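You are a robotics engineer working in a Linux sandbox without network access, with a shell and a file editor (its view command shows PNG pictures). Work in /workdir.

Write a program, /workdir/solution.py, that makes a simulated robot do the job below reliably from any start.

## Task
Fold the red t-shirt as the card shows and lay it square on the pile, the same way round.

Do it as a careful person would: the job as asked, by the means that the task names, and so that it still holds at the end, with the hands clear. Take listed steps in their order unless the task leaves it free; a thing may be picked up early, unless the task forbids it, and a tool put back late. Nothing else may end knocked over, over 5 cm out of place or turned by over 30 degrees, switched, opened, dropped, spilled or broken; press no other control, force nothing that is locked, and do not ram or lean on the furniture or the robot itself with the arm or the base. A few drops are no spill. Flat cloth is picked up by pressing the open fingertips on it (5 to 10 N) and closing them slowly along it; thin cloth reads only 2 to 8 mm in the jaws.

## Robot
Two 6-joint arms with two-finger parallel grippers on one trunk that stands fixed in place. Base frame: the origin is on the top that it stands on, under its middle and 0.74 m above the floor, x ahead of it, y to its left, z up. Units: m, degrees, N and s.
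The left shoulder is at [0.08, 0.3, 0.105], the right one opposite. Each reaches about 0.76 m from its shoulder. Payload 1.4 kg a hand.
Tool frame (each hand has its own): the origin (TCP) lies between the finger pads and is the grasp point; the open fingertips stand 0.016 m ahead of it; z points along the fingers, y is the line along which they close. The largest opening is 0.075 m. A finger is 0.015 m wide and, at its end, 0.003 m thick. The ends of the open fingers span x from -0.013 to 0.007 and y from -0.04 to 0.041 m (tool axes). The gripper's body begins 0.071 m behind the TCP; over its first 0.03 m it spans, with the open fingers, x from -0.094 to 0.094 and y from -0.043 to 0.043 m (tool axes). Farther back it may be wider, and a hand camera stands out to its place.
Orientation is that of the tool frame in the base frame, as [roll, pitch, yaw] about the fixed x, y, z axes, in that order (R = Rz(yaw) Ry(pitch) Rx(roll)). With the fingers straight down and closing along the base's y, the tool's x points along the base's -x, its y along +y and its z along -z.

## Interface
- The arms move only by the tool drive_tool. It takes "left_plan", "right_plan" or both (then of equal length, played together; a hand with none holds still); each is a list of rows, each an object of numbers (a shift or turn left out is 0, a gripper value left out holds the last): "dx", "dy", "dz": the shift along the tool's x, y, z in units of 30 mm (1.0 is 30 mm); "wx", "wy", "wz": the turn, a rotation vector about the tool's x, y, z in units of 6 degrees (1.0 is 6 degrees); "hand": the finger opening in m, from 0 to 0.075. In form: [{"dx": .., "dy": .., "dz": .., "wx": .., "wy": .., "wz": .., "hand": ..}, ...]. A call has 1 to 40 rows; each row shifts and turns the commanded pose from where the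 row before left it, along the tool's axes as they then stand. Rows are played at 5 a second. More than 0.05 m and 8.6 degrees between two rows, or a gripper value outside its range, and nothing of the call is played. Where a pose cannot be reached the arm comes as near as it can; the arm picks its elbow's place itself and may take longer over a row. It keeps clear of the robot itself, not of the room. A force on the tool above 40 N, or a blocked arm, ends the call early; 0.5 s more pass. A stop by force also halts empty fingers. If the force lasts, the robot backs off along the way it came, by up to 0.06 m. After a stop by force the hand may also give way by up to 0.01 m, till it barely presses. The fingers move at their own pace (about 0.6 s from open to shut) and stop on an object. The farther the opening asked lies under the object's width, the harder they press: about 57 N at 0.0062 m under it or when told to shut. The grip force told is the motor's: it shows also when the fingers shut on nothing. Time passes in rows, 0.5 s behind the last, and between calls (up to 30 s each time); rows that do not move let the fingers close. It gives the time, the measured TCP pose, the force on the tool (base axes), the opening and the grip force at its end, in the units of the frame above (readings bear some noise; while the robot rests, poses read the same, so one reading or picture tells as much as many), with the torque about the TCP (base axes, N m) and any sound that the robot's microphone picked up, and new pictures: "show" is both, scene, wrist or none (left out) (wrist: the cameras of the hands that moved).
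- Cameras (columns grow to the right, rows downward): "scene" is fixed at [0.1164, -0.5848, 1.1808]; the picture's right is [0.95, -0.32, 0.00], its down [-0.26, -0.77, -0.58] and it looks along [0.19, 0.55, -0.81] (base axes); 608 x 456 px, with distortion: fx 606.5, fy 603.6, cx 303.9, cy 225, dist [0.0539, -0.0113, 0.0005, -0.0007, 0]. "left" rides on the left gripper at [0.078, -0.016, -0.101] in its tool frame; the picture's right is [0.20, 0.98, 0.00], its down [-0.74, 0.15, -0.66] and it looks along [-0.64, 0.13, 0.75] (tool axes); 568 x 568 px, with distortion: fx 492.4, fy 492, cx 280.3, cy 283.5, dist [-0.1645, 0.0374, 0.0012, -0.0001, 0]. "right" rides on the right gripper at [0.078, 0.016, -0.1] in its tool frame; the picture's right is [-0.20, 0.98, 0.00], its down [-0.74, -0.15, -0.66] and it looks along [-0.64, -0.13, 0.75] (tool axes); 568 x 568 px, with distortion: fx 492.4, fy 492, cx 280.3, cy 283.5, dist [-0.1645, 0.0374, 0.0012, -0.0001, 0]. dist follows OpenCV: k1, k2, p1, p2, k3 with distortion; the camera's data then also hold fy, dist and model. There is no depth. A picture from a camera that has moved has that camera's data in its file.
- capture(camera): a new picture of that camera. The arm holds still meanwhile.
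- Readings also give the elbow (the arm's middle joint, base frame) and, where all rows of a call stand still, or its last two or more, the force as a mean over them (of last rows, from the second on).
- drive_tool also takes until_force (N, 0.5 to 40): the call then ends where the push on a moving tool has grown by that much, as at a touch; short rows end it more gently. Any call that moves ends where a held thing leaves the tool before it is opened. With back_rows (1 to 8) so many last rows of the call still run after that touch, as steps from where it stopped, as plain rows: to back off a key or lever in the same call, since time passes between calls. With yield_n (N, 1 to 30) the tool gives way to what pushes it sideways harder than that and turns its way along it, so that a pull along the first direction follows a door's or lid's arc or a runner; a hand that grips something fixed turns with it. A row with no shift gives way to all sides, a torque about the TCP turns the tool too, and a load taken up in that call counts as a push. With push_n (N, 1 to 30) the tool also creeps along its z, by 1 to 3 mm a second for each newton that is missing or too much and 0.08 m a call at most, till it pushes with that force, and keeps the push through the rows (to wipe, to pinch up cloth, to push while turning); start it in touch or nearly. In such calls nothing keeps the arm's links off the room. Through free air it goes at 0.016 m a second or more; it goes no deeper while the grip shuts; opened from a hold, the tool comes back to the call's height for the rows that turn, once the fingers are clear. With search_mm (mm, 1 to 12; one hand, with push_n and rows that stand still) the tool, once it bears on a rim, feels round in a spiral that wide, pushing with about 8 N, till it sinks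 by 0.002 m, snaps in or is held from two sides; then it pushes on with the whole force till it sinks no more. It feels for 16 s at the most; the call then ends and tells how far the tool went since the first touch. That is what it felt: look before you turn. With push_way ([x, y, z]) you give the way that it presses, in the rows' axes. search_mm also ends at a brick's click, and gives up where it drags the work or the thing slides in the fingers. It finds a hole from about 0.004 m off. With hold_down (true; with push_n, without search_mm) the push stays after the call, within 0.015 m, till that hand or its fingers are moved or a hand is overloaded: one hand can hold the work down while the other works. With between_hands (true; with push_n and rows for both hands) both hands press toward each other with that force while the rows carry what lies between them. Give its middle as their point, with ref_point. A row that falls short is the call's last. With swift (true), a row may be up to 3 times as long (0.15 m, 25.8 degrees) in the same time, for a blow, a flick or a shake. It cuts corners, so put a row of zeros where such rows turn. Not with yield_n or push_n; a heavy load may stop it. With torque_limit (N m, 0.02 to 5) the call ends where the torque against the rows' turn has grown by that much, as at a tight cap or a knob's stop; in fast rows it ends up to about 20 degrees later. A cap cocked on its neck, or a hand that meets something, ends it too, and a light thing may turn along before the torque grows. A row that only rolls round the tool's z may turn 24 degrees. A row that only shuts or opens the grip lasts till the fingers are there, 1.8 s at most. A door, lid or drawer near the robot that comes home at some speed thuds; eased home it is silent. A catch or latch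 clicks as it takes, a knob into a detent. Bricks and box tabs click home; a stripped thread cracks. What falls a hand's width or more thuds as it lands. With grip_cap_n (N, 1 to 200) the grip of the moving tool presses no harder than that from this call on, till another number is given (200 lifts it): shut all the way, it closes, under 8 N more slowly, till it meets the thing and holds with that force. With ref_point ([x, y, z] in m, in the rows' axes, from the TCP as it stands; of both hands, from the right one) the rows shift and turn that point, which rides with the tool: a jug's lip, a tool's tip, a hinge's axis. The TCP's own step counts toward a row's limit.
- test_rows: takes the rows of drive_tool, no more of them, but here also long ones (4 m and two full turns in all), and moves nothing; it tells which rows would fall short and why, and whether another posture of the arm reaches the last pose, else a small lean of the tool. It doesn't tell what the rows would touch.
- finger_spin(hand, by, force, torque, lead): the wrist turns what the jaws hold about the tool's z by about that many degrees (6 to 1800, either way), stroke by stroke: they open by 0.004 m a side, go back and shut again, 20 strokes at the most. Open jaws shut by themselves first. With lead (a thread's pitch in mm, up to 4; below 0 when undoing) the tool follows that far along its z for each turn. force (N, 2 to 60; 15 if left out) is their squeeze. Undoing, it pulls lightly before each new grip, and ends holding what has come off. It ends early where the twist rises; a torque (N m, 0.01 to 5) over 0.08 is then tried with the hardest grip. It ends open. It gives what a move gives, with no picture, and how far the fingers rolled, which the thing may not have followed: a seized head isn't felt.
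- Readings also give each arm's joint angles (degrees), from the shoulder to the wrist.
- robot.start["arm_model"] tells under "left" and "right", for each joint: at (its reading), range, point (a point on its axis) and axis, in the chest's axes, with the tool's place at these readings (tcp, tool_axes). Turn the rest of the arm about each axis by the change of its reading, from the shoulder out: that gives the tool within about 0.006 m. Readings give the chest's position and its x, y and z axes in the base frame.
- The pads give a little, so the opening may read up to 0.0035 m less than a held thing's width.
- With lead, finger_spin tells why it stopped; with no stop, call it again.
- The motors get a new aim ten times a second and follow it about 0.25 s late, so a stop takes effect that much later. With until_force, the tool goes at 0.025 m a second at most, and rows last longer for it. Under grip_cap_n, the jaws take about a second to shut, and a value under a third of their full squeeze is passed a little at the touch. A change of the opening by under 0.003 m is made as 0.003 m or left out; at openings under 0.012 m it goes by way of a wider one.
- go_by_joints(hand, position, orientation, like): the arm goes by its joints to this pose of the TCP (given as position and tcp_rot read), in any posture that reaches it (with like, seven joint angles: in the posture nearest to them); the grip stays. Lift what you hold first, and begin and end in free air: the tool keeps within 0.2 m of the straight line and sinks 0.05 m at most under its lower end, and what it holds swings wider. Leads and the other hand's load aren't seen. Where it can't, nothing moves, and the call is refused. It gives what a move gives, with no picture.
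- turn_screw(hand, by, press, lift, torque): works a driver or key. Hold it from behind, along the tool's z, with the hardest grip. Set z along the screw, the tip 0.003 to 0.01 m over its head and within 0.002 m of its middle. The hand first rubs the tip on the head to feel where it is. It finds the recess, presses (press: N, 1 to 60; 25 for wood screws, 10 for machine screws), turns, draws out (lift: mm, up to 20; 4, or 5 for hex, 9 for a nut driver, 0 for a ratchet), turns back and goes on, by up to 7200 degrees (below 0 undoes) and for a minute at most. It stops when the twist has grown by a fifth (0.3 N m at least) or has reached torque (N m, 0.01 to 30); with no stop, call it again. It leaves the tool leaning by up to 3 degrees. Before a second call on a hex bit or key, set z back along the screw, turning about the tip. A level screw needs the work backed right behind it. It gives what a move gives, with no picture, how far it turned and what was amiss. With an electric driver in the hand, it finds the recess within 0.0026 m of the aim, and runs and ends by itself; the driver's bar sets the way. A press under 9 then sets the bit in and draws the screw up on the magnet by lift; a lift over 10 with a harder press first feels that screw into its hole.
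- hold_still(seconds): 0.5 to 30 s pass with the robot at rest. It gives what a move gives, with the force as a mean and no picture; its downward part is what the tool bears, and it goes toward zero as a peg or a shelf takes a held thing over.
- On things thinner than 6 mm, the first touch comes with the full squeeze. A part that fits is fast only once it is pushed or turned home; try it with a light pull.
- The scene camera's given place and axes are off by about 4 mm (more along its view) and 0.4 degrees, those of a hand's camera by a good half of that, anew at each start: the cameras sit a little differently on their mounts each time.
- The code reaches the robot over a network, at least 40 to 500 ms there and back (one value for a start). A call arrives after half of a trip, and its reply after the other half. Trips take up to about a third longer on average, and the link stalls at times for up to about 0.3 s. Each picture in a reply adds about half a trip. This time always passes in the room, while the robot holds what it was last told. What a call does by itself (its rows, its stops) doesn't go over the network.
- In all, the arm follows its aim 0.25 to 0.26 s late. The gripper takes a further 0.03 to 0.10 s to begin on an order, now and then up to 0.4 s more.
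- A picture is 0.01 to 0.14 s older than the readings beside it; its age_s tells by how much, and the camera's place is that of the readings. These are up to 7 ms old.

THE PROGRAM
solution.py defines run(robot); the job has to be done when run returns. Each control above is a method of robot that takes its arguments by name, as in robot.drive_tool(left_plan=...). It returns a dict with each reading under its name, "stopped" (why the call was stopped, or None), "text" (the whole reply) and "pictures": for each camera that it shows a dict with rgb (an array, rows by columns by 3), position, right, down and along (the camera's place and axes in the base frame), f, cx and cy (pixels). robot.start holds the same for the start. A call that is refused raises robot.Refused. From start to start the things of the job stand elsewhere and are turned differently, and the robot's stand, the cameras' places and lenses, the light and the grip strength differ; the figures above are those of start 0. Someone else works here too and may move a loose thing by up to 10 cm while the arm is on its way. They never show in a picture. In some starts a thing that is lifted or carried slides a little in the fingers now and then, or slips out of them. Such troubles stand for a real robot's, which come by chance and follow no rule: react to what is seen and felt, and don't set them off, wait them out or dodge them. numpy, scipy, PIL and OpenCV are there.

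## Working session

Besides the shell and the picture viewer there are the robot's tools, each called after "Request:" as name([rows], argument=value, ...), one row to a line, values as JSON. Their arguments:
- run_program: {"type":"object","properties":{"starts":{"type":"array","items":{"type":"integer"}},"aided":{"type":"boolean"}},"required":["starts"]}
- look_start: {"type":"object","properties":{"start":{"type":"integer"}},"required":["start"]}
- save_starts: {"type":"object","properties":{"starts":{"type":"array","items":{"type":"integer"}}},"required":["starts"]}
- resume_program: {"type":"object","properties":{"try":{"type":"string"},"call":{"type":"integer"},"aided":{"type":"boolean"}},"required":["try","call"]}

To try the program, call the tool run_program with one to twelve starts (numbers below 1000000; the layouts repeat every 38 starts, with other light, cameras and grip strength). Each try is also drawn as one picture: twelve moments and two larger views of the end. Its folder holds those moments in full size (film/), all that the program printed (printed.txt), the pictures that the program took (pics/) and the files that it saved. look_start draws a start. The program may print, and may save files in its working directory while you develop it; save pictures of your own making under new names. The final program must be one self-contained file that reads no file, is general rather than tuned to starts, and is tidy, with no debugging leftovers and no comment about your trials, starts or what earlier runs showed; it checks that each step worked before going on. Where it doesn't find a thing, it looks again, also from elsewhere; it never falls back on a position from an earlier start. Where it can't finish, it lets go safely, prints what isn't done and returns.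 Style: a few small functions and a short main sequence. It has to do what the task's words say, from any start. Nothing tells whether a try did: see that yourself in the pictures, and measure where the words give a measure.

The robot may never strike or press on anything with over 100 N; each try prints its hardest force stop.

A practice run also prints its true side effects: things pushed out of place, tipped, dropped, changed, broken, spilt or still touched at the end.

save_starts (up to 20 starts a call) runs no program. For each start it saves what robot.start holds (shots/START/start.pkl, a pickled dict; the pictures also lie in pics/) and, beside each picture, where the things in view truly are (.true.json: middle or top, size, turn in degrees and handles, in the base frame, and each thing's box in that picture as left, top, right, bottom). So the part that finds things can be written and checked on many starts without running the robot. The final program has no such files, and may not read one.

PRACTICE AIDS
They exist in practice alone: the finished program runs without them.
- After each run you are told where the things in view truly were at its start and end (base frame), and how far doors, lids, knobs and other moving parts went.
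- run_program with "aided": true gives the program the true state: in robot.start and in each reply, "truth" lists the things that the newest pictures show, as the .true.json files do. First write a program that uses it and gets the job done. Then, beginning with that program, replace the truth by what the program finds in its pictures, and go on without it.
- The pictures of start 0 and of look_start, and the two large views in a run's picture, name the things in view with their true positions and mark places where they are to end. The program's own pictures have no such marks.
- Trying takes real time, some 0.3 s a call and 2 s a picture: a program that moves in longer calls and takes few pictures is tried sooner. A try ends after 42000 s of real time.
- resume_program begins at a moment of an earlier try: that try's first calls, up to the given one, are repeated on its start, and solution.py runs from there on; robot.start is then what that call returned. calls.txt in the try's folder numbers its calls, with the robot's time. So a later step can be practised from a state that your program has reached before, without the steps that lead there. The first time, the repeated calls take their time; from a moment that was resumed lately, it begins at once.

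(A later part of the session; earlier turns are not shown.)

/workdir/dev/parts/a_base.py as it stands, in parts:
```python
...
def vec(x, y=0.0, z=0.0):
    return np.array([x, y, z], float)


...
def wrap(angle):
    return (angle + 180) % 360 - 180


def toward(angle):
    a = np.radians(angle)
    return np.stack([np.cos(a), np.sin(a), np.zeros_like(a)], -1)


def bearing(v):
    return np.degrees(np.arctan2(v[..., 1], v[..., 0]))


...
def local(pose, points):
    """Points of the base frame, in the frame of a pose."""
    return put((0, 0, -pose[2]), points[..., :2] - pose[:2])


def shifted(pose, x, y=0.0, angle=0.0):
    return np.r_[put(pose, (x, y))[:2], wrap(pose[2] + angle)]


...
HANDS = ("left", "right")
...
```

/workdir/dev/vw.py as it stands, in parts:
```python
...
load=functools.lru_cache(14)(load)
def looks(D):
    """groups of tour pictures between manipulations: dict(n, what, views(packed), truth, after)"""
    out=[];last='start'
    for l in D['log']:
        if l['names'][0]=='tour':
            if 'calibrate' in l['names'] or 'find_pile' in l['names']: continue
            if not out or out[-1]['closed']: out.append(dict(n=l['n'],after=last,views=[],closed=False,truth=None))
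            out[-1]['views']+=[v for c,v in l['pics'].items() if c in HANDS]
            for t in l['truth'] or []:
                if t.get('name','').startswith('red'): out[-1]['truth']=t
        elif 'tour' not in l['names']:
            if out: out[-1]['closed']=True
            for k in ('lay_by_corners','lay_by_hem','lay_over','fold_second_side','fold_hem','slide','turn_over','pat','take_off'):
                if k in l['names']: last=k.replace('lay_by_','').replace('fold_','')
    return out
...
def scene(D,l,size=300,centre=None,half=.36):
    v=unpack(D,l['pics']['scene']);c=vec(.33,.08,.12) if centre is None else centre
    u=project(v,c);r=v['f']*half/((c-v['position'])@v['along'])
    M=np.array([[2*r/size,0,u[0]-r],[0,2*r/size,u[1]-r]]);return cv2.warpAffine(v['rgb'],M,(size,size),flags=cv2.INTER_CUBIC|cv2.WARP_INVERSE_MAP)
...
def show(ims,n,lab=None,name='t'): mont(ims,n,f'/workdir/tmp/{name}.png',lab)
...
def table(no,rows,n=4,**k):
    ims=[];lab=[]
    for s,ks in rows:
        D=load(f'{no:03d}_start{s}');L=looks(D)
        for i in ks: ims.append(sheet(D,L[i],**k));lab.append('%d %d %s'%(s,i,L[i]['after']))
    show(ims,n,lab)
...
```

View /workdir/tmp/t.png

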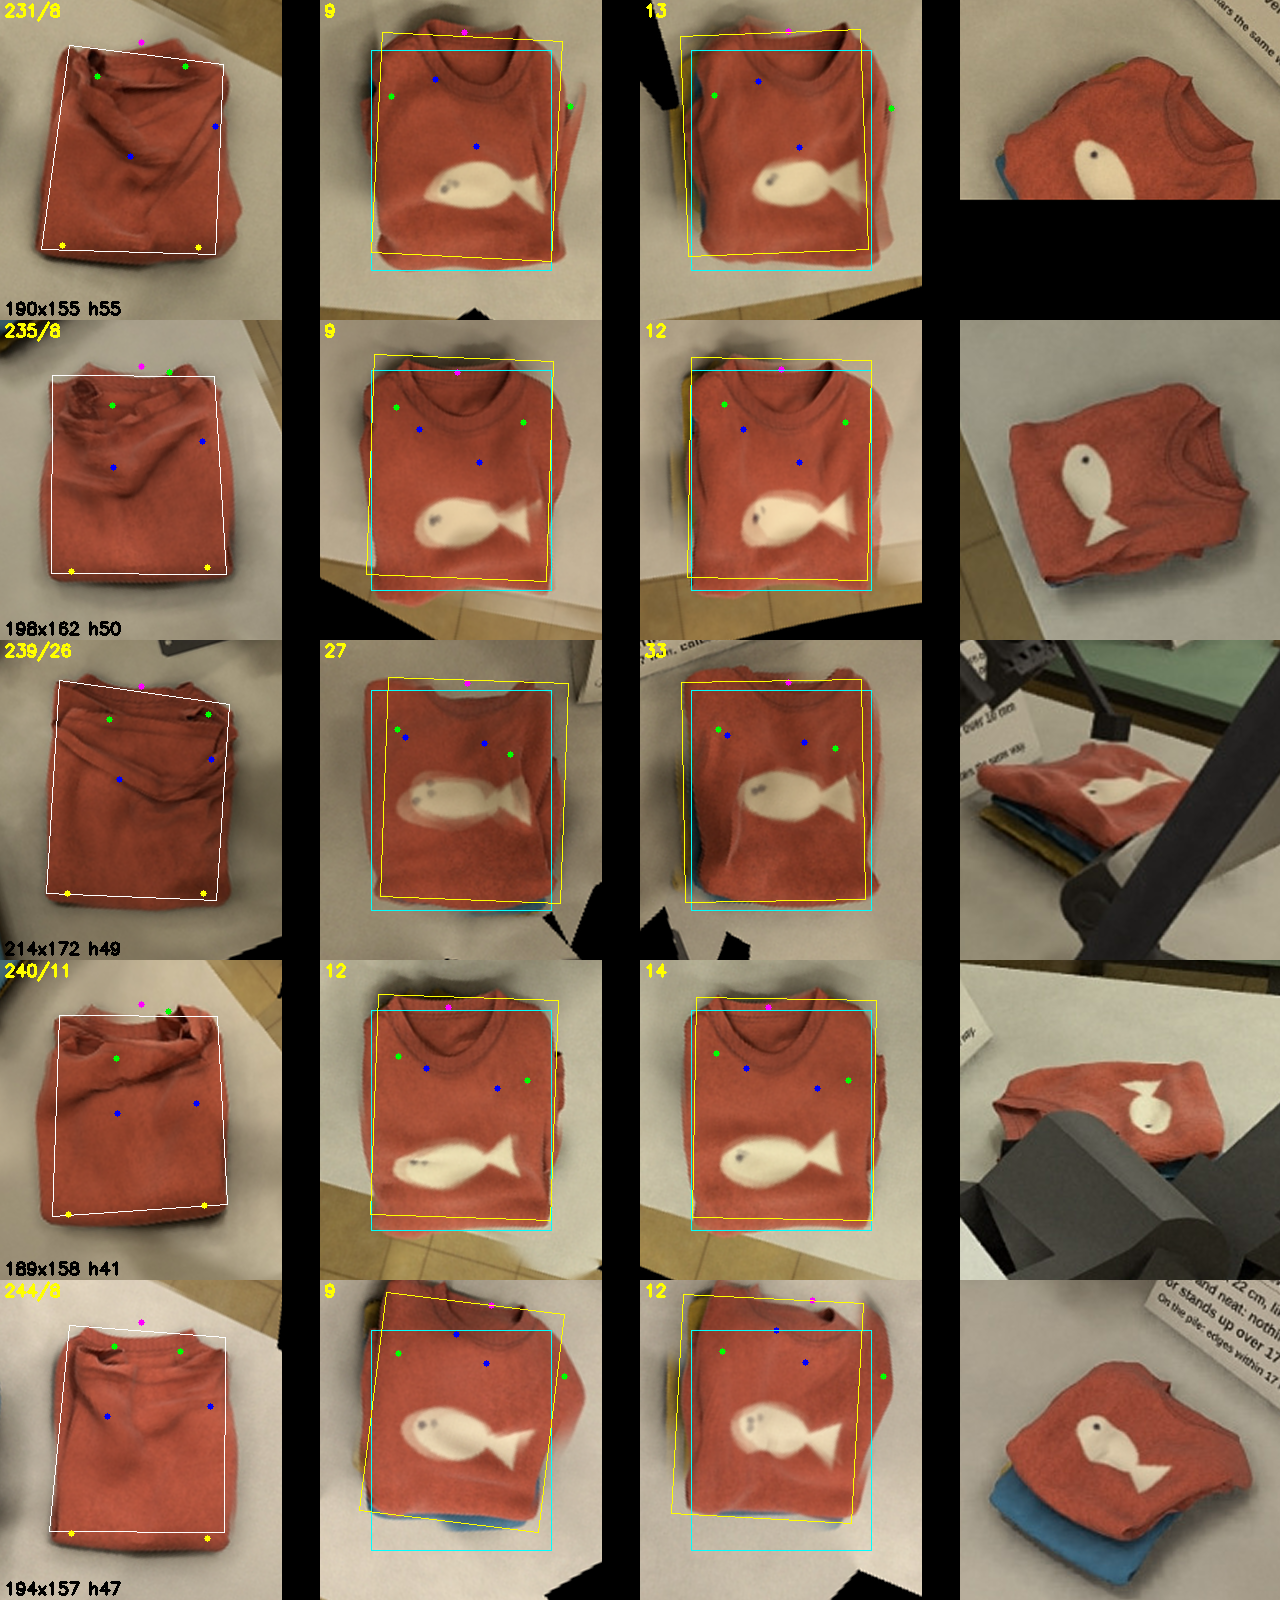

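```bash
cd /workdir/dev; python t64.py 40 248 250 254 259 233 262
```

```text
248 | +x 17 -x 5 +y 9 -y 2 top 39 | +x 23 -x -3 +y 2 -y 1 top 43 size [0.172 0.206] neck [128.   8.]
250 | +x 31 -x 7 +y 15 -y 5 top 35 | +x 27 -x 12 +y 14 -y 8 top 39 size [0.166 0.207] neck [133.  17.]
254 | +x 7 -x 0 +y 8 -y 7 top 42 | +x 10 -x 1 +y 5 -y 7 top 41 size [0.168 0.196] neck [110. -14.]
259 | +x -7 -x 10 +y 2 -y 4 top 41 | +x -9 -x 9 +y -2 -y 9 top 38 size [0.165 0.19 ] neck [102.  -9.]
233 | +x 29 -x -18 +y 19 -y 24 top 37 | +x 29 -x -18 +y 19 -y 24 top 37 size [0.172 0.209] neck [121.  -1.]
262 | +x 0 -x 13 +y 22 -y 21 top 38 | +x 0 -x 13 +y 22 -y 21 top 38 size [0.159 0.212] neck [103. -15.]
```

View /workdir/tmp/t.png

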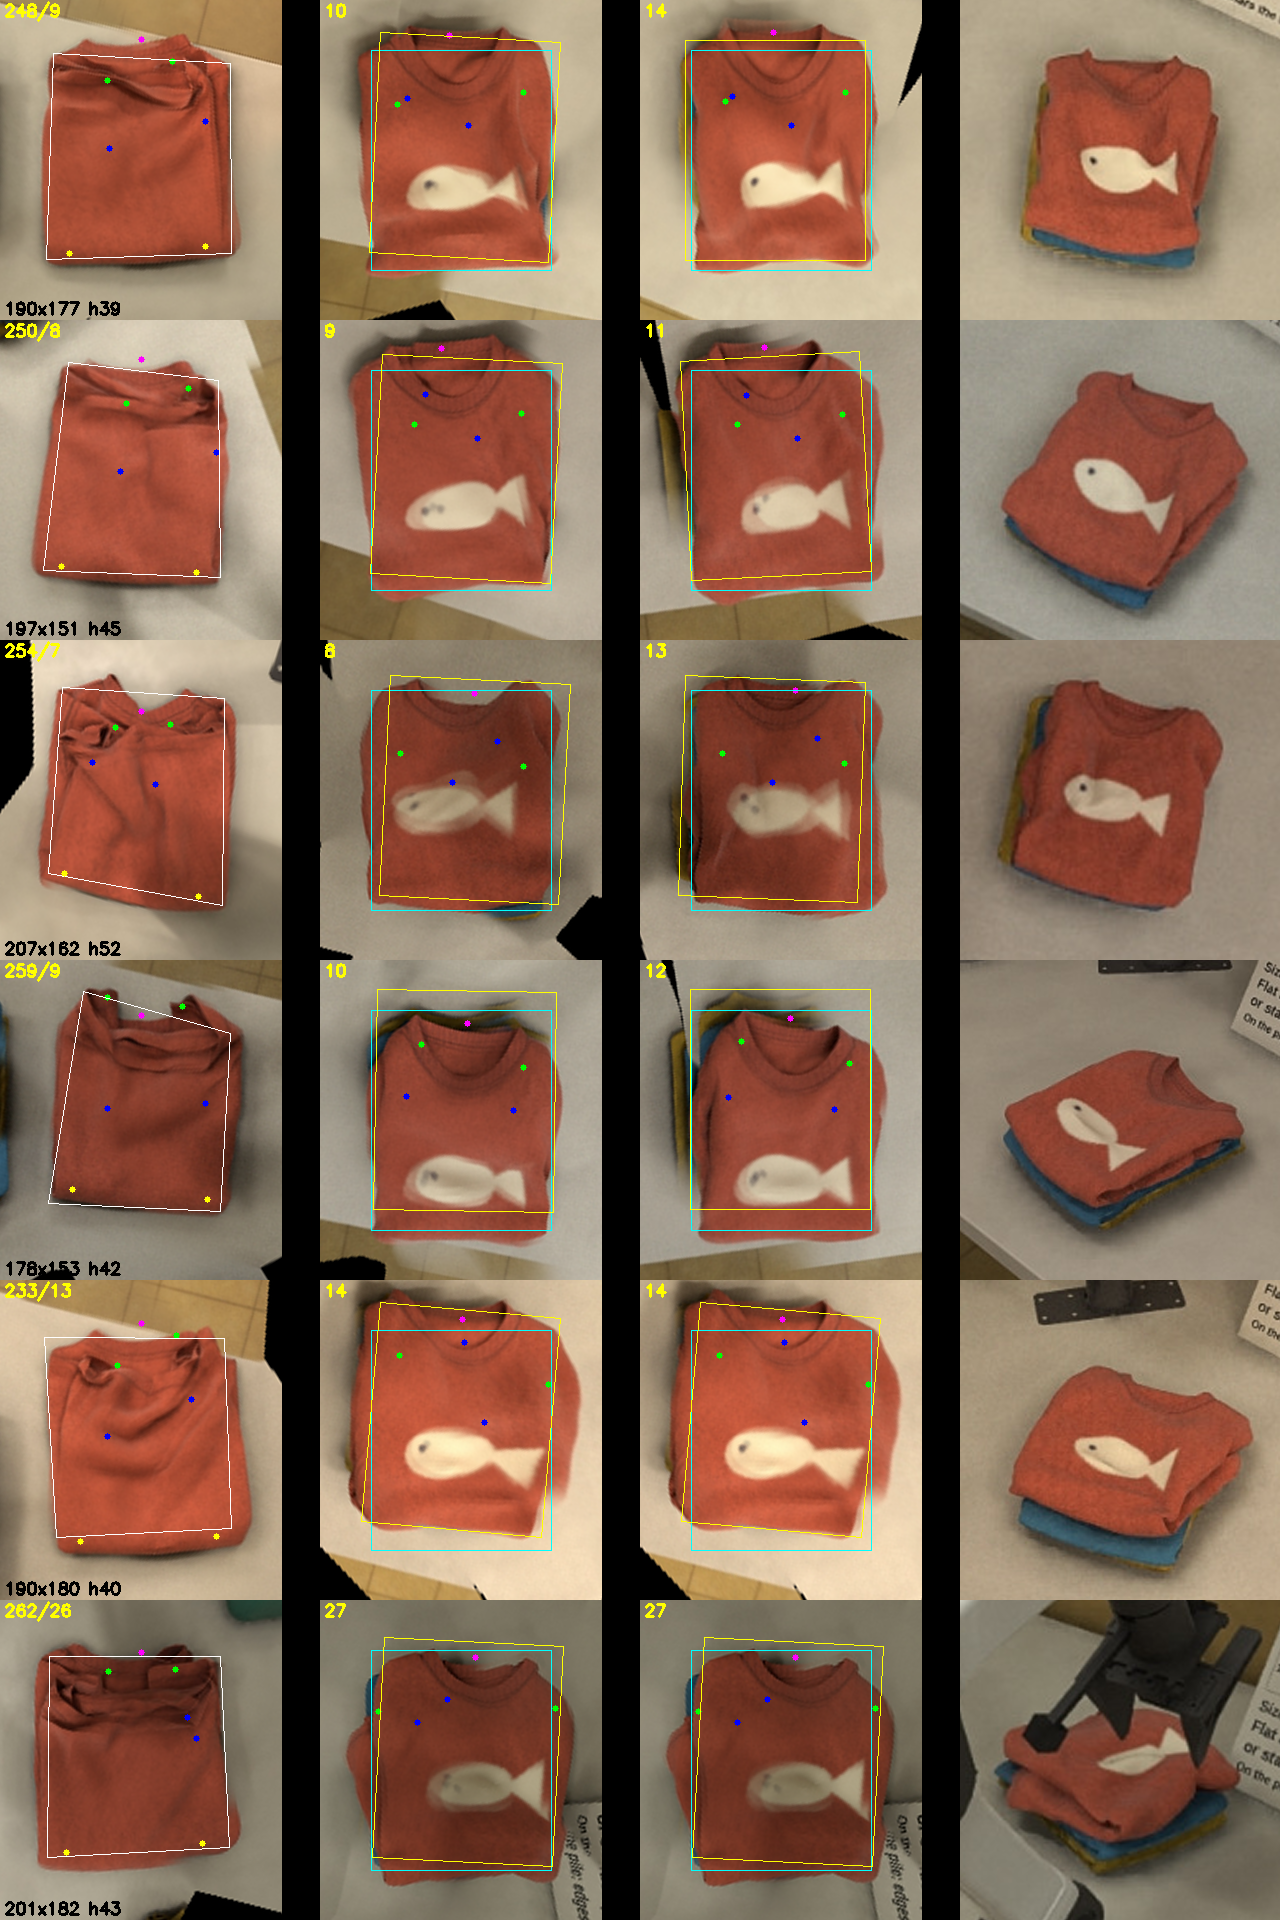

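```bash
cd /workdir/dev; cat > t65.py <<'E'
# flip: frames and pile history
from vw import *
no=int(sys.argv[1]);I=lambda v:np.round(v).astype(int).tolist();ims=[];lab=[]
for s in map(int,sys.argv[2:]):
    D=load(f'{no:03d}_start{s}');F=[l for l in D['log'] if 'turn_over' in l['names'] and 'scene' in l['pics'] and l['names'][0] in('pinch','carry','park') and 'tour' not in l['names']][-5:]
    P=[p for p in D['paths'] if p['n']<F[0]['n']][-1];T=P['tips'];e=T[-3].mean(0);g=np.r_[e[:2],bearing(T[-4].mean(0)-e)];g=shifted(g,.085)
    o=[]
    for l in F:
        b=[np.r_[t['centre'][:2],t['yaw']+90] for t in l['truth'] if 'blue' in t['name']]
        o.append(I(np.r_[local(g,b[0])[:2]*1e3,wrap(b[0][2]-g[2])]) if b else None)
    l=F[3];tips=[I(np.r_[local(g,l['tips'][h][0])[:2],l['tips'][h][0][2]-.042]*1e3)+[int(np.degrees(np.arcsin(l['tips'][h][1][:,2]@toward(g[2]))))] for h in HANDS]
    print(s,'blue',*[str(k).replace(',','') for k in o],'tips',*[str(k).replace(',','') for k in tips])
    ims+=[scene(D,l,330,vec(*g[:2],.1) if k else T[1].mean(0),.22) for k,l in enumerate(F)];lab+=[str(s)]+['']*4
show(ims[:20],5,lab)
print([t for t in D['log'][-1]['truth'] or [looks(D)[-1]['truth']] if 'red' in t['name']])
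E
python t65.py 40 244 233 231 250 235 239 240 248 254 259 262; grep -c pat_smooth ../runs/040_start*/notes.txt | cut -d: -f2 | tr '\n' ' '; grep -h relief ../runs/040_start*/notes.txt | tr -s ' ' | cut -d' ' -f3- | tr '\n' ' '
```

```text
244 blue [-26 -13 4] [-26 -13 4] [-26 -13 4] [-35 -13 4] [-35 -13 4] tips [-81 -64 17 0] [-83 64 23 25]
233 blue [-23 -14 4] [-23 -14 4] [-23 -14 4] [-28 -13 5] [-28 -13 5] tips [-83 -68 22 -6] [-87 65 19 33]
231 blue [-6 3 -1] [-6 3 -1] [-6 3 -1] [-15 3 -1] [-15 3 -1] tips [-84 -68 18 -5] [-84 63 23 33]
250 blue [-5 -3 -1] [-5 -3 -1] [-5 -3 -1] [-11 -2 0] [-11 -2 0] tips [-81 -68 17 -7] [-88 66 22 17]
235 blue [-6 -1 -1] [-6 -1 -1] [-6 -1 -1] [-6 -1 -1] [-6 -1 -1] tips [-82 -67 18 -7] [-84 65 21 24]
239 blue [0 0 -1] [0 0 -1] [0 0 -1] [-5 0 -1] [-5 0 -1] tips [-80 64 19 31] [-81 -68 17 6]
240 blue [-5 -2 -1] [-5 -2 -1] [-5 -2 -1] [-18 -3 0] [-18 -3 0] tips [-86 -65 20 -11] [-86 61 23 21]
248 blue [-7 1 -1] [-7 1 -1] [-7 1 -1] [-9 1 -1] [-9 1 -1] tips [-80 -64 14 -11] [-80 67 17 27]
254 blue [0 -1 -1] [0 -1 -1] [0 -1 -1] [-2 -1 0] [-2 -1 0] tips [-78 66 23 18] [-81 -66 17 20]
259 blue [-3 -3 -1] [-3 -3 -1] [-3 -3 -1] [-7 -2 -1] [-7 -2 -1] tips [-83 -67 15 -12] [-86 65 17 30]
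262 blue [10 -9 -1] [10 -9 -1] [10 -9 -1] [0 -9 0] [0 -9 0] tips [-80 55 23 -9] [-83 -67 18 32]
[{'name': 'red t-shirt', 'centre': [0.359, -0.171, 0.055], 'corners': [[0.313, -0.044, 0.06], [0.252, -0.247, 0.061], [0.405, -0.289, 0.062], [0.48, -0.1, 0.029]], 'top_z': 0.08, 'own_corners': [[0.285, -0.087, 0.052], [0.455, -0.136, 0.037], [0.355, -0.096, 0.06], [0.319, -0.109, 0.051]], 'lies_open': 0.3, 'neck': [0.394, -0.064, 0.043]}]
21 0 0 16 16 16 21 6 1 21 11 0 [0.006, 0.02, 0.03, 0.034] [0.004, 0.022, 0.03, 0.034] [0.008, 0.02, 0.032, 0.038] [0.006, 0.02, 0.028, 0.032] [0.012, 0.024, 0.034, 0.036] [0.004, 0.02, 0.03, 0.036] [0.006, 0.016, 0.024, 0.028] [0.01, 0.024, 0.032, 0.038] [0.004, 0.022, 0.032, 0.034] 
```

View /workdir/tmp/t.png

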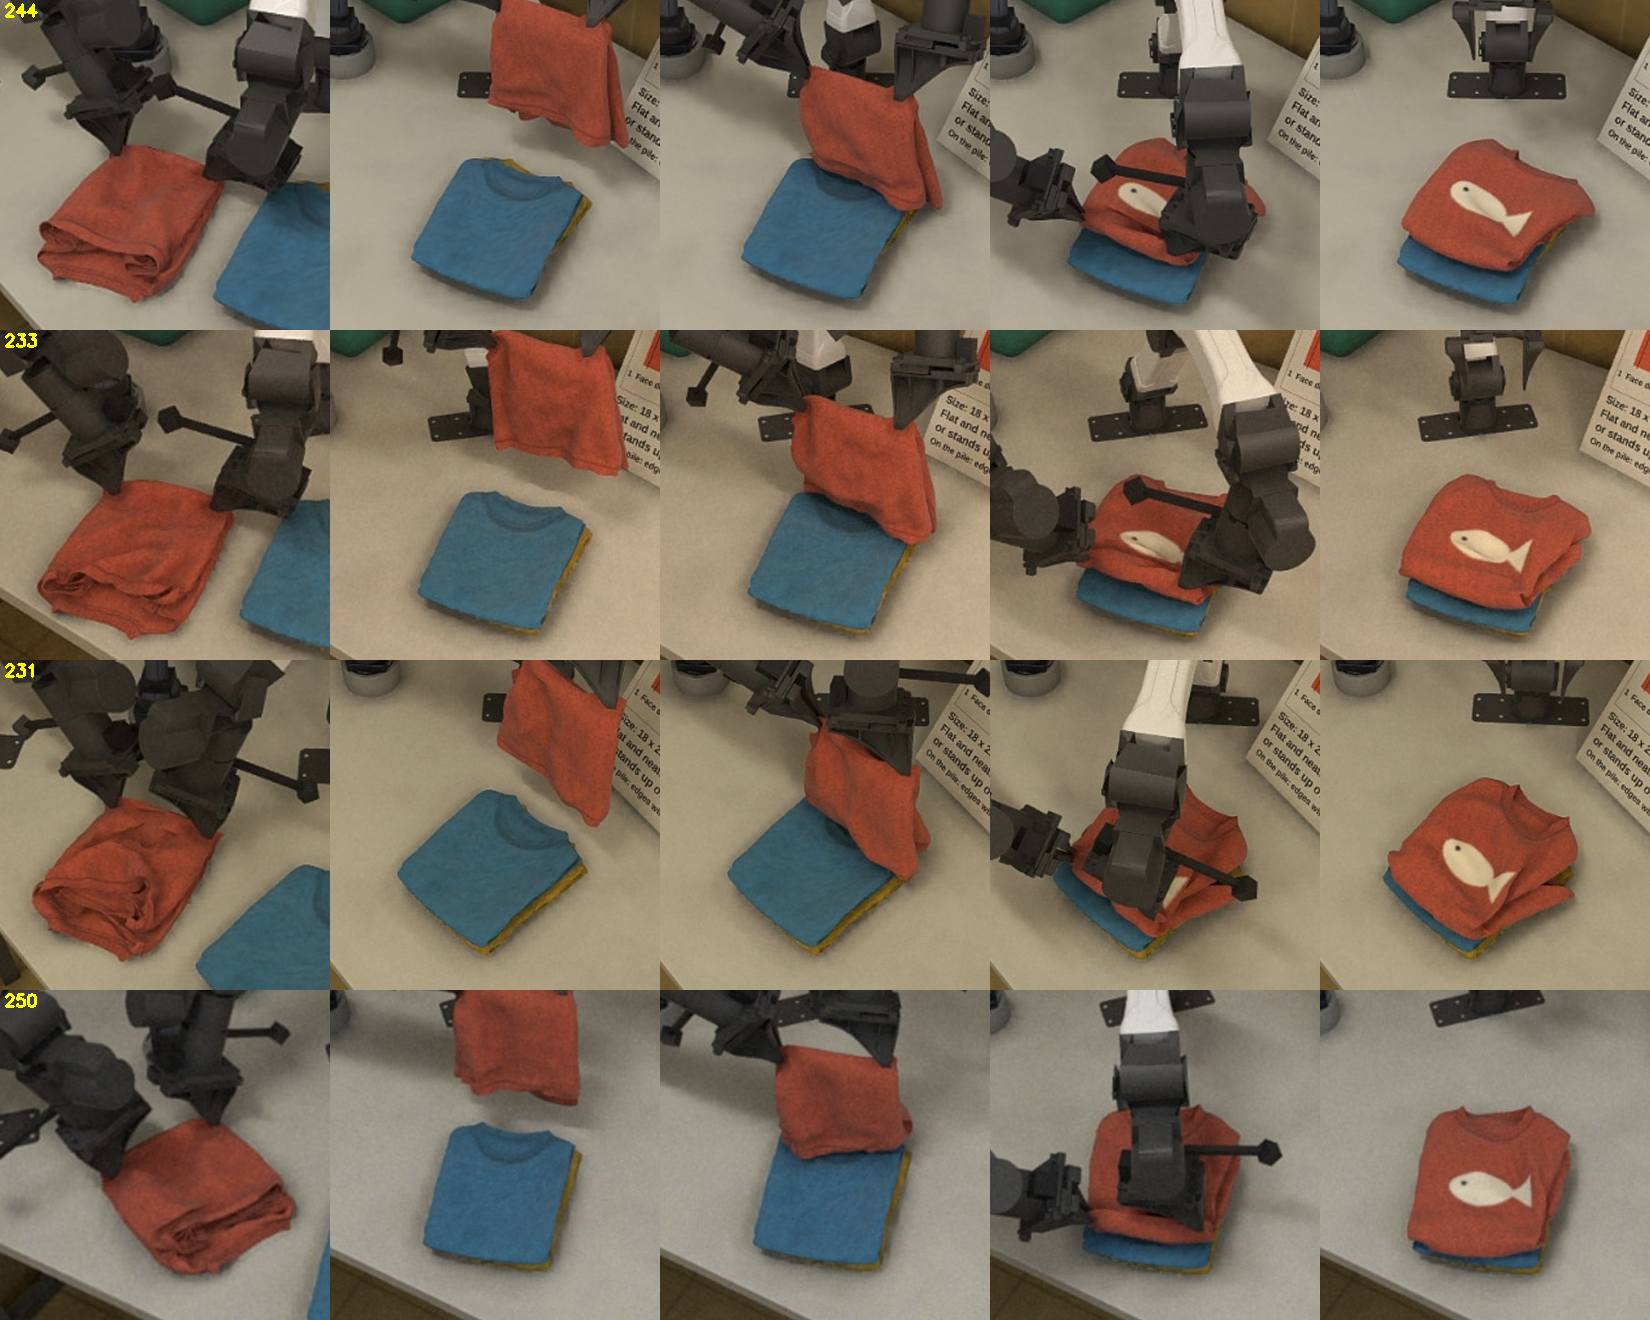

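```bash
cd /workdir/dev; wc -l parts/*.py; cat parts/a_base.py
```

```text
  398 parts/a_base.py
  127 parts/b_cal.py
  177 parts/c_see.py
  114 parts/d_room.py
  182 parts/e_plan.py
  381 parts/f_shirt.py
  192 parts/g_moves.py
  264 parts/h_job.py
 1835 total
"""Fold the red t-shirt as the card shows and lay it square on the pile, the same way round.

Units are metres and degrees. A pose on the table is (x, y, angle). A shirt's frame has its origin in the middle
of the neck line and its x axis from the hem to the collar; a folded shirt's origin is its middle.
"""
import re
from contextlib import contextmanager, suppress
from dataclasses import dataclass

import cv2
import numpy as np
from scipy import ndimage
from scipy.spatial import cKDTree
from scipy.spatial.transform import Rotation

UP = np.array([0, 0, 1.0])
ATTEMPTS = 6


class Failed(Exception):
    """A step did not leave the shirt as it should."""


class Missed(Failed):
    """A step did not get hold of the shirt, which still lies as it did."""


# ---------------------------------------------------------------------------------------------------- geometry

def vec(x, y=0.0, z=0.0):
    return np.array([x, y, z], float)


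def dot(a, b):
    return (a * b).sum(-1)


def norm(v):
    return np.linalg.norm(v, axis=-1)


def unit(v):
    return v / np.maximum(norm(v), 1e-9)[..., None]


def level(v):
    return v * [1, 1, 0]


def wrap(angle):
    return (angle + 180) % 360 - 180


def toward(angle):
    a = np.radians(angle)
    return np.stack([np.cos(a), np.sin(a), np.zeros_like(a)], -1)


def bearing(v):
    return np.degrees(np.arctan2(v[..., 1], v[..., 0]))


def turn(axis, angle=1.0):
    v = np.asarray(axis) * np.radians(angle)[..., None]
    return Rotation.from_rotvec(v.reshape(-1, 3)).as_matrix().reshape(v.shape[:-1] + (3, 3))


def put(pose, points):
    """Points given in the frame of a pose (or of many poses), in the base frame."""
    p = np.asarray(points, float)
    g = np.reshape(pose, np.shape(pose)[:-1] + (1,) * (p.ndim - 1) + (3,))
    c, s = np.cos(np.radians(g[..., 2])), np.sin(np.radians(g[..., 2]))
    x, y = g[..., 0] + c * p[..., 0] - s * p[..., 1], g[..., 1] + s * p[..., 0] + c * p[..., 1]
    return np.stack([x, y, 0 * x + (p[..., 2] if p.shape[-1] == 3 else 0)], -1)


def local(pose, points):
    """Points of the base frame, in the frame of a pose."""
    return put((0, 0, -pose[2]), points[..., :2] - pose[:2])


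def shifted(pose, x, y=0.0, angle=0.0):
    return np.r_[put(pose, (x, y))[:2], wrap(pose[2] + angle)]


def off_line(p, a, b):
    """Distance of p from the segment ab."""
    d = b - a
    return norm(p - a - d * np.clip(dot(p - a, d) / (dot(d, d) + 1e-9), 0, 1)[..., None])


def excess(x, scale):
    """A cost that is nil up to zero and rises steeply past scale."""
    return (np.maximum(x, 0) / scale) ** 3


def grid(*axes):
    return np.stack(np.meshgrid(*axes), -1).reshape(-1, len(axes)).astype(float)


# -------------------------------------------------------------------------------------------------- kinematics

HANDS = ("left", "right")
SIDE = {"left": 1, "right": -1}
BASE = {hand: vec(0.06, 0.3 * SIDE[hand], 0.105) for hand in HANDS}
UPPER_ARM, FOREARM, CRANK = 0.264, 0.2522, 13.76
LOW, HIGH = np.array([-145, -37, 14, -88, -88, -118.0]), np.array([145, 118, 175, 88, 88, 118.0])
TIP = vec(-0.003, 0, 0.016)
HAND_BALLS = np.array([(0, y, -0.016, 0.015) for y in (-0.025, 0.025)]
                      + [(-0.007, y, -0.056, 0.025) for y in (-0.025, 0.025)]
                      + [(x, y, -0.101, 0.02) for x in (-0.075, -0.027, 0.023, 0.081) for y in (-0.025, 0.025)]
                      + [(0.085, 0, -0.121, 0.03), (-0.041, 0, -0.141, 0.035), (-0.041, 0, -0.181, 0.035)])
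RADII = np.array([0.02, 0.02, 0.027, 0.027] + [0.02] * 4 + [0.016] * 4 + [0.025, 0.033, 0.037]
                 + [0.04, 0.035, 0.05, 0.042, 0.04, 0.04, 0.042, 0.056, 0.04, 0.04, 0.042, 0.055, 0.045])


def tool(yaw, tilt=0.0):
    """Orientation with the fingers down, closing across yaw and tilted toward it."""
    return turn(UP, yaw) @ turn([0, -1, 0], tilt) @ np.diag([-1.0, 1, -1])


def chain(hand, q):
    """Fingertip place, tool axes, and (shoulder, elbow, forearm end, wrist, wrist axis, elbow axis)."""
    out, across = toward(q[..., 0]), toward(q[..., 0] + 90)
    _, lift, bend, pitch, swing, roll = np.moveaxis(np.radians(q), -1, 0)[..., None]

    def link(angle):
        return np.sin(angle) * out + np.cos(angle) * UP

    slope = lift + bend + pitch
    shoulder = BASE[hand] + 0.02 * out
    elbow = shoulder + UPPER_ARM * link(lift)
    end = elbow + FOREARM * link(lift + bend - np.radians(CRANK))
    wrist, normal = end + 0.075 * link(slope), link(slope + np.pi / 2)
    z = np.cos(swing) * link(slope) + np.sin(swing) * across
    x = np.cos(roll) * normal + np.sin(roll) * np.cross(z, normal)
    axes = np.stack([x, np.cross(z, x), z], -1)
    return wrist + 0.181 * z + 0.041 * x, axes, (shoulder, elbow, end, wrist, normal, across)


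def joints_for(hand, tip, axes, offset=0.0, counted=6):
    """Joint angles for a fingertip pose, and the margin of the counted joints to the arm's limits."""
    x, z = axes[..., 0], axes[..., 2]
    wrist = tip - 0.181 * z - 0.041 * x - BASE[hand]
    out, across = toward(bearing(wrist)), toward(bearing(wrist) + 90)
    slope = (np.arctan2(dot(z, out), z[..., 2]) + 0.4 * np.pi) % (2 * np.pi) - 0.4 * np.pi
    normal = np.cos(slope)[..., None] * out - np.sin(slope)[..., None] * UP
    u, v = dot(wrist, out) - 0.02 - 0.075 * np.sin(slope), wrist[..., 2] - 0.075 * np.cos(slope)
    knee = np.arccos(np.clip((u * u + v * v - UPPER_ARM ** 2 - FOREARM ** 2) / (2 * UPPER_ARM * FOREARM), -1, 1))
    lift = np.arctan2(u, v) - np.arctan2(FOREARM * np.sin(knee), UPPER_ARM + FOREARM * np.cos(knee))
    bend = knee + np.radians(CRANK)
    swing = np.arcsin(np.clip(dot(z, across), -1, 1))
    roll = np.arctan2(dot(np.cross(normal, x), z), dot(normal, x))
    q = np.degrees(np.stack([np.radians(bearing(wrist)), lift, bend, slope - lift - bend, swing, roll], -1))
    margin = np.minimum(q - offset - LOW, HIGH - q + offset)[..., :counted].min(-1)
    return q, np.minimum(margin, (UPPER_ARM + FOREARM - np.hypot(u, v)) * 500)


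def reach(hand, tip, axes, offset=0.0):
    """Joint angles for a pose, with the tool tilted no more than the arm needs."""
    tilts = np.array(sorted(np.arange(-40, 125.0), key=abs))
    q, margin = joints_for(hand, tip, turn(unit(np.cross(tip - BASE[hand], UP)), tilts) @ axes, offset, 5)
    return np.clip(q[np.argmax(np.minimum(margin, 4) - np.abs(tilts) / 20)], LOW + offset + 2, HIGH + offset - 2)


def balls(hand, q):
    """Centres of the balls (see RADII) that cover the hand and the arm."""
    tip, axes, (shoulder, elbow, end, wrist, normal, _) = chain(hand, q)
    arm = ([wrist - 0.065 * normal, wrist - 0.05 * normal + (end - wrist) * 2 / 3]
           + [end + (elbow - end) * f for f in np.linspace(0, 1, 6)]
           + [shoulder + (elbow - shoulder) * f for f in (0.75, 0.5, 0.25, 0)] + [BASE[hand] - 0.06 * UP + 0 * tip])
    held = tip[..., None, :] + HAND_BALLS[:, :3] @ np.swapaxes(axes, -1, -2)
    return np.concatenate([held, np.stack(arm, -2)], -2).astype(np.float32)


def gap(a, b):
    """Clearance between the balls of the two arms."""
    a, b = a[..., :26, :], b[..., :26, :]
    square = dot(a, a)[..., None] + dot(b, b)[..., None, :] - 2 * a @ np.swapaxes(b, -1, -2)
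    return (np.sqrt(np.abs(square)) - RADII[:26, None] - RADII[:26]).min((-1, -2))


def own_gap(b):
    """Clearance of an arm's balls from the trunk, the arms' feet and its own upper arm."""
    x, y, z = b[..., 0], np.abs(b[..., 1]), b[..., 2]
    trunk = np.minimum(np.hypot(x, y) - 0.016, np.sqrt(x * x + y * y + (z - 0.02) ** 2) - 0.066) - RADII
    feet = np.sqrt((x - 0.06) ** 2 + (y - np.clip(y, 0.23, 0.37)) ** 2 + z * z) - 0.056 - RADII
    arm = norm(b[..., :15, None, :] - b[..., None, -5:, :]) - RADII[:15, None] - RADII[-5:]
    return np.min([trunk.min(-1), feet[..., :15].min(-1), arm.min((-1, -2))], 0)


def levers(hand, q, back=0.0):
    """Each joint's lever for a downward force at the fingertips, or a little back from them."""
    tip, axes, (shoulder, elbow, end, wrist, normal, across) = chain(hand, q)
    pivots = ((shoulder, UP), (shoulder, across), (elbow, across), (end, across), (wrist, -normal), (wrist, axes[:, 2]))
    point = tip + (wrist + 0.06 * axes[:, 2] - tip) * back
    return np.array([dot(np.cross(point - origin, -UP), axis) for origin, axis in pivots])


def sag(hand, q):
    """How far the joints give under the hand's weight, unseen by their motors."""
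    return levers(hand, q, 1.0) * [0, 1.8 * np.sin(np.radians(q[0])) ** 2, 0, 3.6, 10.8, 0]


def posed(hand, q, errors):
    """True fingertip pose at the read joint angles q."""
    tip, axes, _ = chain(hand, q + errors[:6] + sag(hand, q))
    return tip + vec(*errors[12:]), axes


# ------------------------------------------------------------------------------------------------------ motion

FRICTION = np.array([0.4, 0.9, 0.6, 0.6, 0.55, 0.45])
PLAY = np.array([0.14, 0.03, 0.03, 0.05, 0.07, 0.11])
STIFFNESS = np.array([80, 80, 80, 30, 10, 10.0])
PARKED = np.array([0, -35, 110, 75, 0, 0.0])


@dataclass
class Step:
    """goals gives each hand joint angles, a (tip, axes) pair to go to in a line, or None to stay.

    opening is one for all of these hands, or one for each.
    """
    goals: dict
    opening: float = None
    speed: float = 0.25
    spin: float = 80
    rows: int = 0
    press: float = 0


class Arms:
    """Drives both arms to true poses, making up for the joints' friction, give and calibration errors.

    trail points from where the hands last let go of the shirt to where its free end lies; it is zero for a heap.
    """

    def __init__(self, robot):
        self.robot, self.reply, self.room, self.adrift, self.trail = robot, robot.start, None, set(), vec(0)
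        self.q, self.sent, self.way, self.push, self.optics = {}, {}, {}, {}, {}
        self.errors = {hand: np.zeros(14) for hand in HANDS}
        for hand in HANDS:
            self.sync(hand)

    def read(self, hand):
        return (np.delete(self.reply[hand + "_joint angles"], 2) - [0, 0, 0, 0, 90, 0]) * signs(hand)

    def sync(self, hand):
        self.q[hand], self.way[hand], self.push[hand] = self.read(hand), np.zeros(6), 0.0
        self.sent[hand] = chain(hand, self.q[hand])[:2]

    def angles(self, hand):
        return self.read(hand) - PLAY * self.way[hand]

    def pose(self, hand):
        return posed(hand, self.angles(hand), self.errors[hand])

    def span(self):
        return norm(self.pose("left")[0] - self.pose("right")[0])

    def holds(self, hand):
        return 0.001 < self.reply[hand + "_opening"] < 0.018

    def solve(self, hand, tip, axes):
        q = reach(hand, tip - vec(*self.errors[hand][12:]), axes, self.errors[hand][:6])
        return q - self.errors[hand][:6] - sag(hand, q)

    def path(self, hand, goal):
        """Joint angles as a function of the share of the way to the goal."""
        q = self.q[hand]
        if not isinstance(goal, tuple):
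            return lambda share: q + (np.clip(goal, LOW + 1, HIGH - 1) - q) * share
        tip, axes = posed(hand, q, self.errors[hand])
        end = posed(hand, self.solve(hand, *goal), self.errors[hand])[1]
        swing = Rotation.from_matrix(end @ axes.T).as_rotvec(degrees=True)
        return lambda share: self.solve(hand, tip + (goal[0] - tip) * share, turn(swing, share) @ axes)

    def command(self, hand, q):
        """The pose to command so that the joints come to rest at q."""
        give = np.degrees(self.push[hand] * levers(hand, q) / STIFFNESS)
        return chain(hand, q + FRICTION * self.way[hand] + give)[:2]

    def aims(self, step, hands):
        """Yields, row by row, the pose and the opening that each hand is told during a step."""
        paths = {hand: self.path(hand, goal) for hand, goal in step.goals.items() if goal is not None}
        count = max([step.rows or rows_needed(hand, path, step) for hand, path in paths.items()], default=1)
        openings = dict(zip(step.goals, np.broadcast_to(step.opening, len(step.goals))))
        for i in range(count):
            for hand, path in paths.items():
                q = path((i + 1) / count)
                self.way[hand] = np.clip(self.way[hand] + (q - self.q[hand]) / 0.7, -1, 1)
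                self.push[hand] += (step.press - self.push[hand]) / (count - i)
                self.q[hand] = q
            yield {hand: (*self.command(hand, self.q[hand]), openings.pop(hand, None)) for hand in hands}

    def give_up(self, trouble):
        for hand in HANDS:
            self.sync(hand)
        self.adrift = set(HANDS)
        raise Failed(trouble)

    def play(self, aims, show):
        """Plays aims in one call, which a row that falls short ends; returns how many were played."""
        plans = {hand + "_plan": rows_for(self.sent[hand], [aim[hand] for aim in aims]) for hand in aims[0]}
        swift = any(too_long(row) for rows in plans.values() for row in rows)
        try:
            self.reply = self.robot.drive_tool(**plans, swift=swift, show=show)
        except self.robot.Refused as refusal:
            self.give_up(str(refusal))
        if self.reply["stopped"]:
            self.give_up(self.reply["stopped"])
        short = dict(re.findall(r"(left|right) hand out of reach.*?row (\d+)", self.reply["text"]))
        played = min(map(int, short.values()), default=len(aims))
        for hand, aim in aims[played - 1].items():
            self.sent[hand] = self.command(hand, self.read(hand)) if hand in short else aim[:2]
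        self.adrift.update(short)
        return played

    def go(self, *steps, show="none"):
        """Plays the steps; raises Failed if the arms did not get to their end."""
        hands = [hand for hand in HANDS if any(hand in step.goals for step in steps)]
        aims = [aim for step in steps for aim in self.aims(step, hands)]
        while aims:
            aims = aims[self.play(aims[:40], show):]
        if any(norm(chain(hand, self.q[hand])[0] - self.sent[hand][0]) > 0.05 for hand in self.adrift):
            self.give_up("a pose was out of reach")

    def anchor(self, hand):
        """Sets the hand's command anew, as rows only shift it."""
        tip, axes = self.sent[hand]
        like = np.insert(self.q[hand] * signs(hand) + [0, 0, 0, 0, 90, 0], 2, 0)
        with suppress(self.robot.Refused):
            self.reply = self.robot.go_by_joints(
                hand=hand, position=(tip - axes @ TIP).tolist(), like=like.tolist(),
                orientation=Rotation.from_matrix(axes).as_euler("xyz", degrees=True).tolist())
            self.adrift.remove(hand)

    def travel(self, goals, opening=None, show="none"):
        """Goes to joint angles, round the things of the room once that is known."""
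        vias = [detours(self.room, self.q, goals)] if self.room else []
        self.go(*[Step(stage, opening) for stage in vias + [goals]], show=show)

    def park(self, hands=HANDS):
        self.travel(dict.fromkeys(hands, PARKED), 0.075)
        for hand in sorted(self.adrift.intersection(hands)):
            self.anchor(hand)

    def view(self, hand):
        """The hand's newest picture with the camera's true place."""
        picture = self.reply["pictures"][hand]
        tip, axes = chain(hand, self.read(hand))[:2]
        camera = np.array([picture["right"], picture["down"], picture["along"]]).T
        return self.placed({**picture, "hand": hand, "q": self.angles(hand),
                            "mount": (axes.T @ (picture["position"] - tip), axes.T @ camera)})

    def placed(self, view):
        eye, axes = camera_pose(view, self.errors[view["hand"]])
        return {**view, "eye": eye, "axes": axes, **self.optics.get(view["hand"], {})}

    def tour(self, hand, postures):
        """Takes a picture at each posture and parks the arm again."""
        views = []
        for q in postures:
            self.travel({hand: q}, show="wrist")
            views.append(self.view(hand))
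        self.park([hand])
        return views


def signs(hand):
    return np.array([-SIDE[hand], 1, 1, 1, SIDE[hand], -SIDE[hand]])


def rows_for(start, aims):
    """The rows of drive_tool that take a hand's command from its start through the aims."""
    rows = []
    for (tip, axes, *_), (new_tip, new_axes, opening) in zip([start] + aims, aims):
        shift = axes.T @ (new_tip - new_axes @ TIP - tip) + TIP
        numbers = np.r_[shift / 0.03, Rotation.from_matrix(axes.T @ new_axes).as_rotvec(degrees=True) / 6]
        rows.append(dict(zip(("dx", "dy", "dz", "wx", "wy", "wz"), numbers.tolist())))
        if opening is not None:
            rows[-1]["hand"] = float(opening)
    return rows


def rows_needed(hand, path, step):
    tips, axes, _ = chain(hand, np.array([path(share) for share in np.linspace(0, 1, 7)]))
    turns = np.degrees(Rotation.from_matrix(np.swapaxes(axes[:-1], 1, 2) @ axes[1:]).magnitude())
    seconds = 6 * max(norm(np.diff(tips, axis=0)).max() / step.speed, turns.max() / step.spin)
    return max(1, int(np.ceil(5 * seconds - 1e-6)))


def too_long(row):
    """Whether a row needs drive_tool's swift mode."""
    return bool(norm([row["dx"], row["dy"], row["dz"]]) > 1.65 or norm([row["wx"], row["wy"], row["wz"]]) > 1.41)
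```

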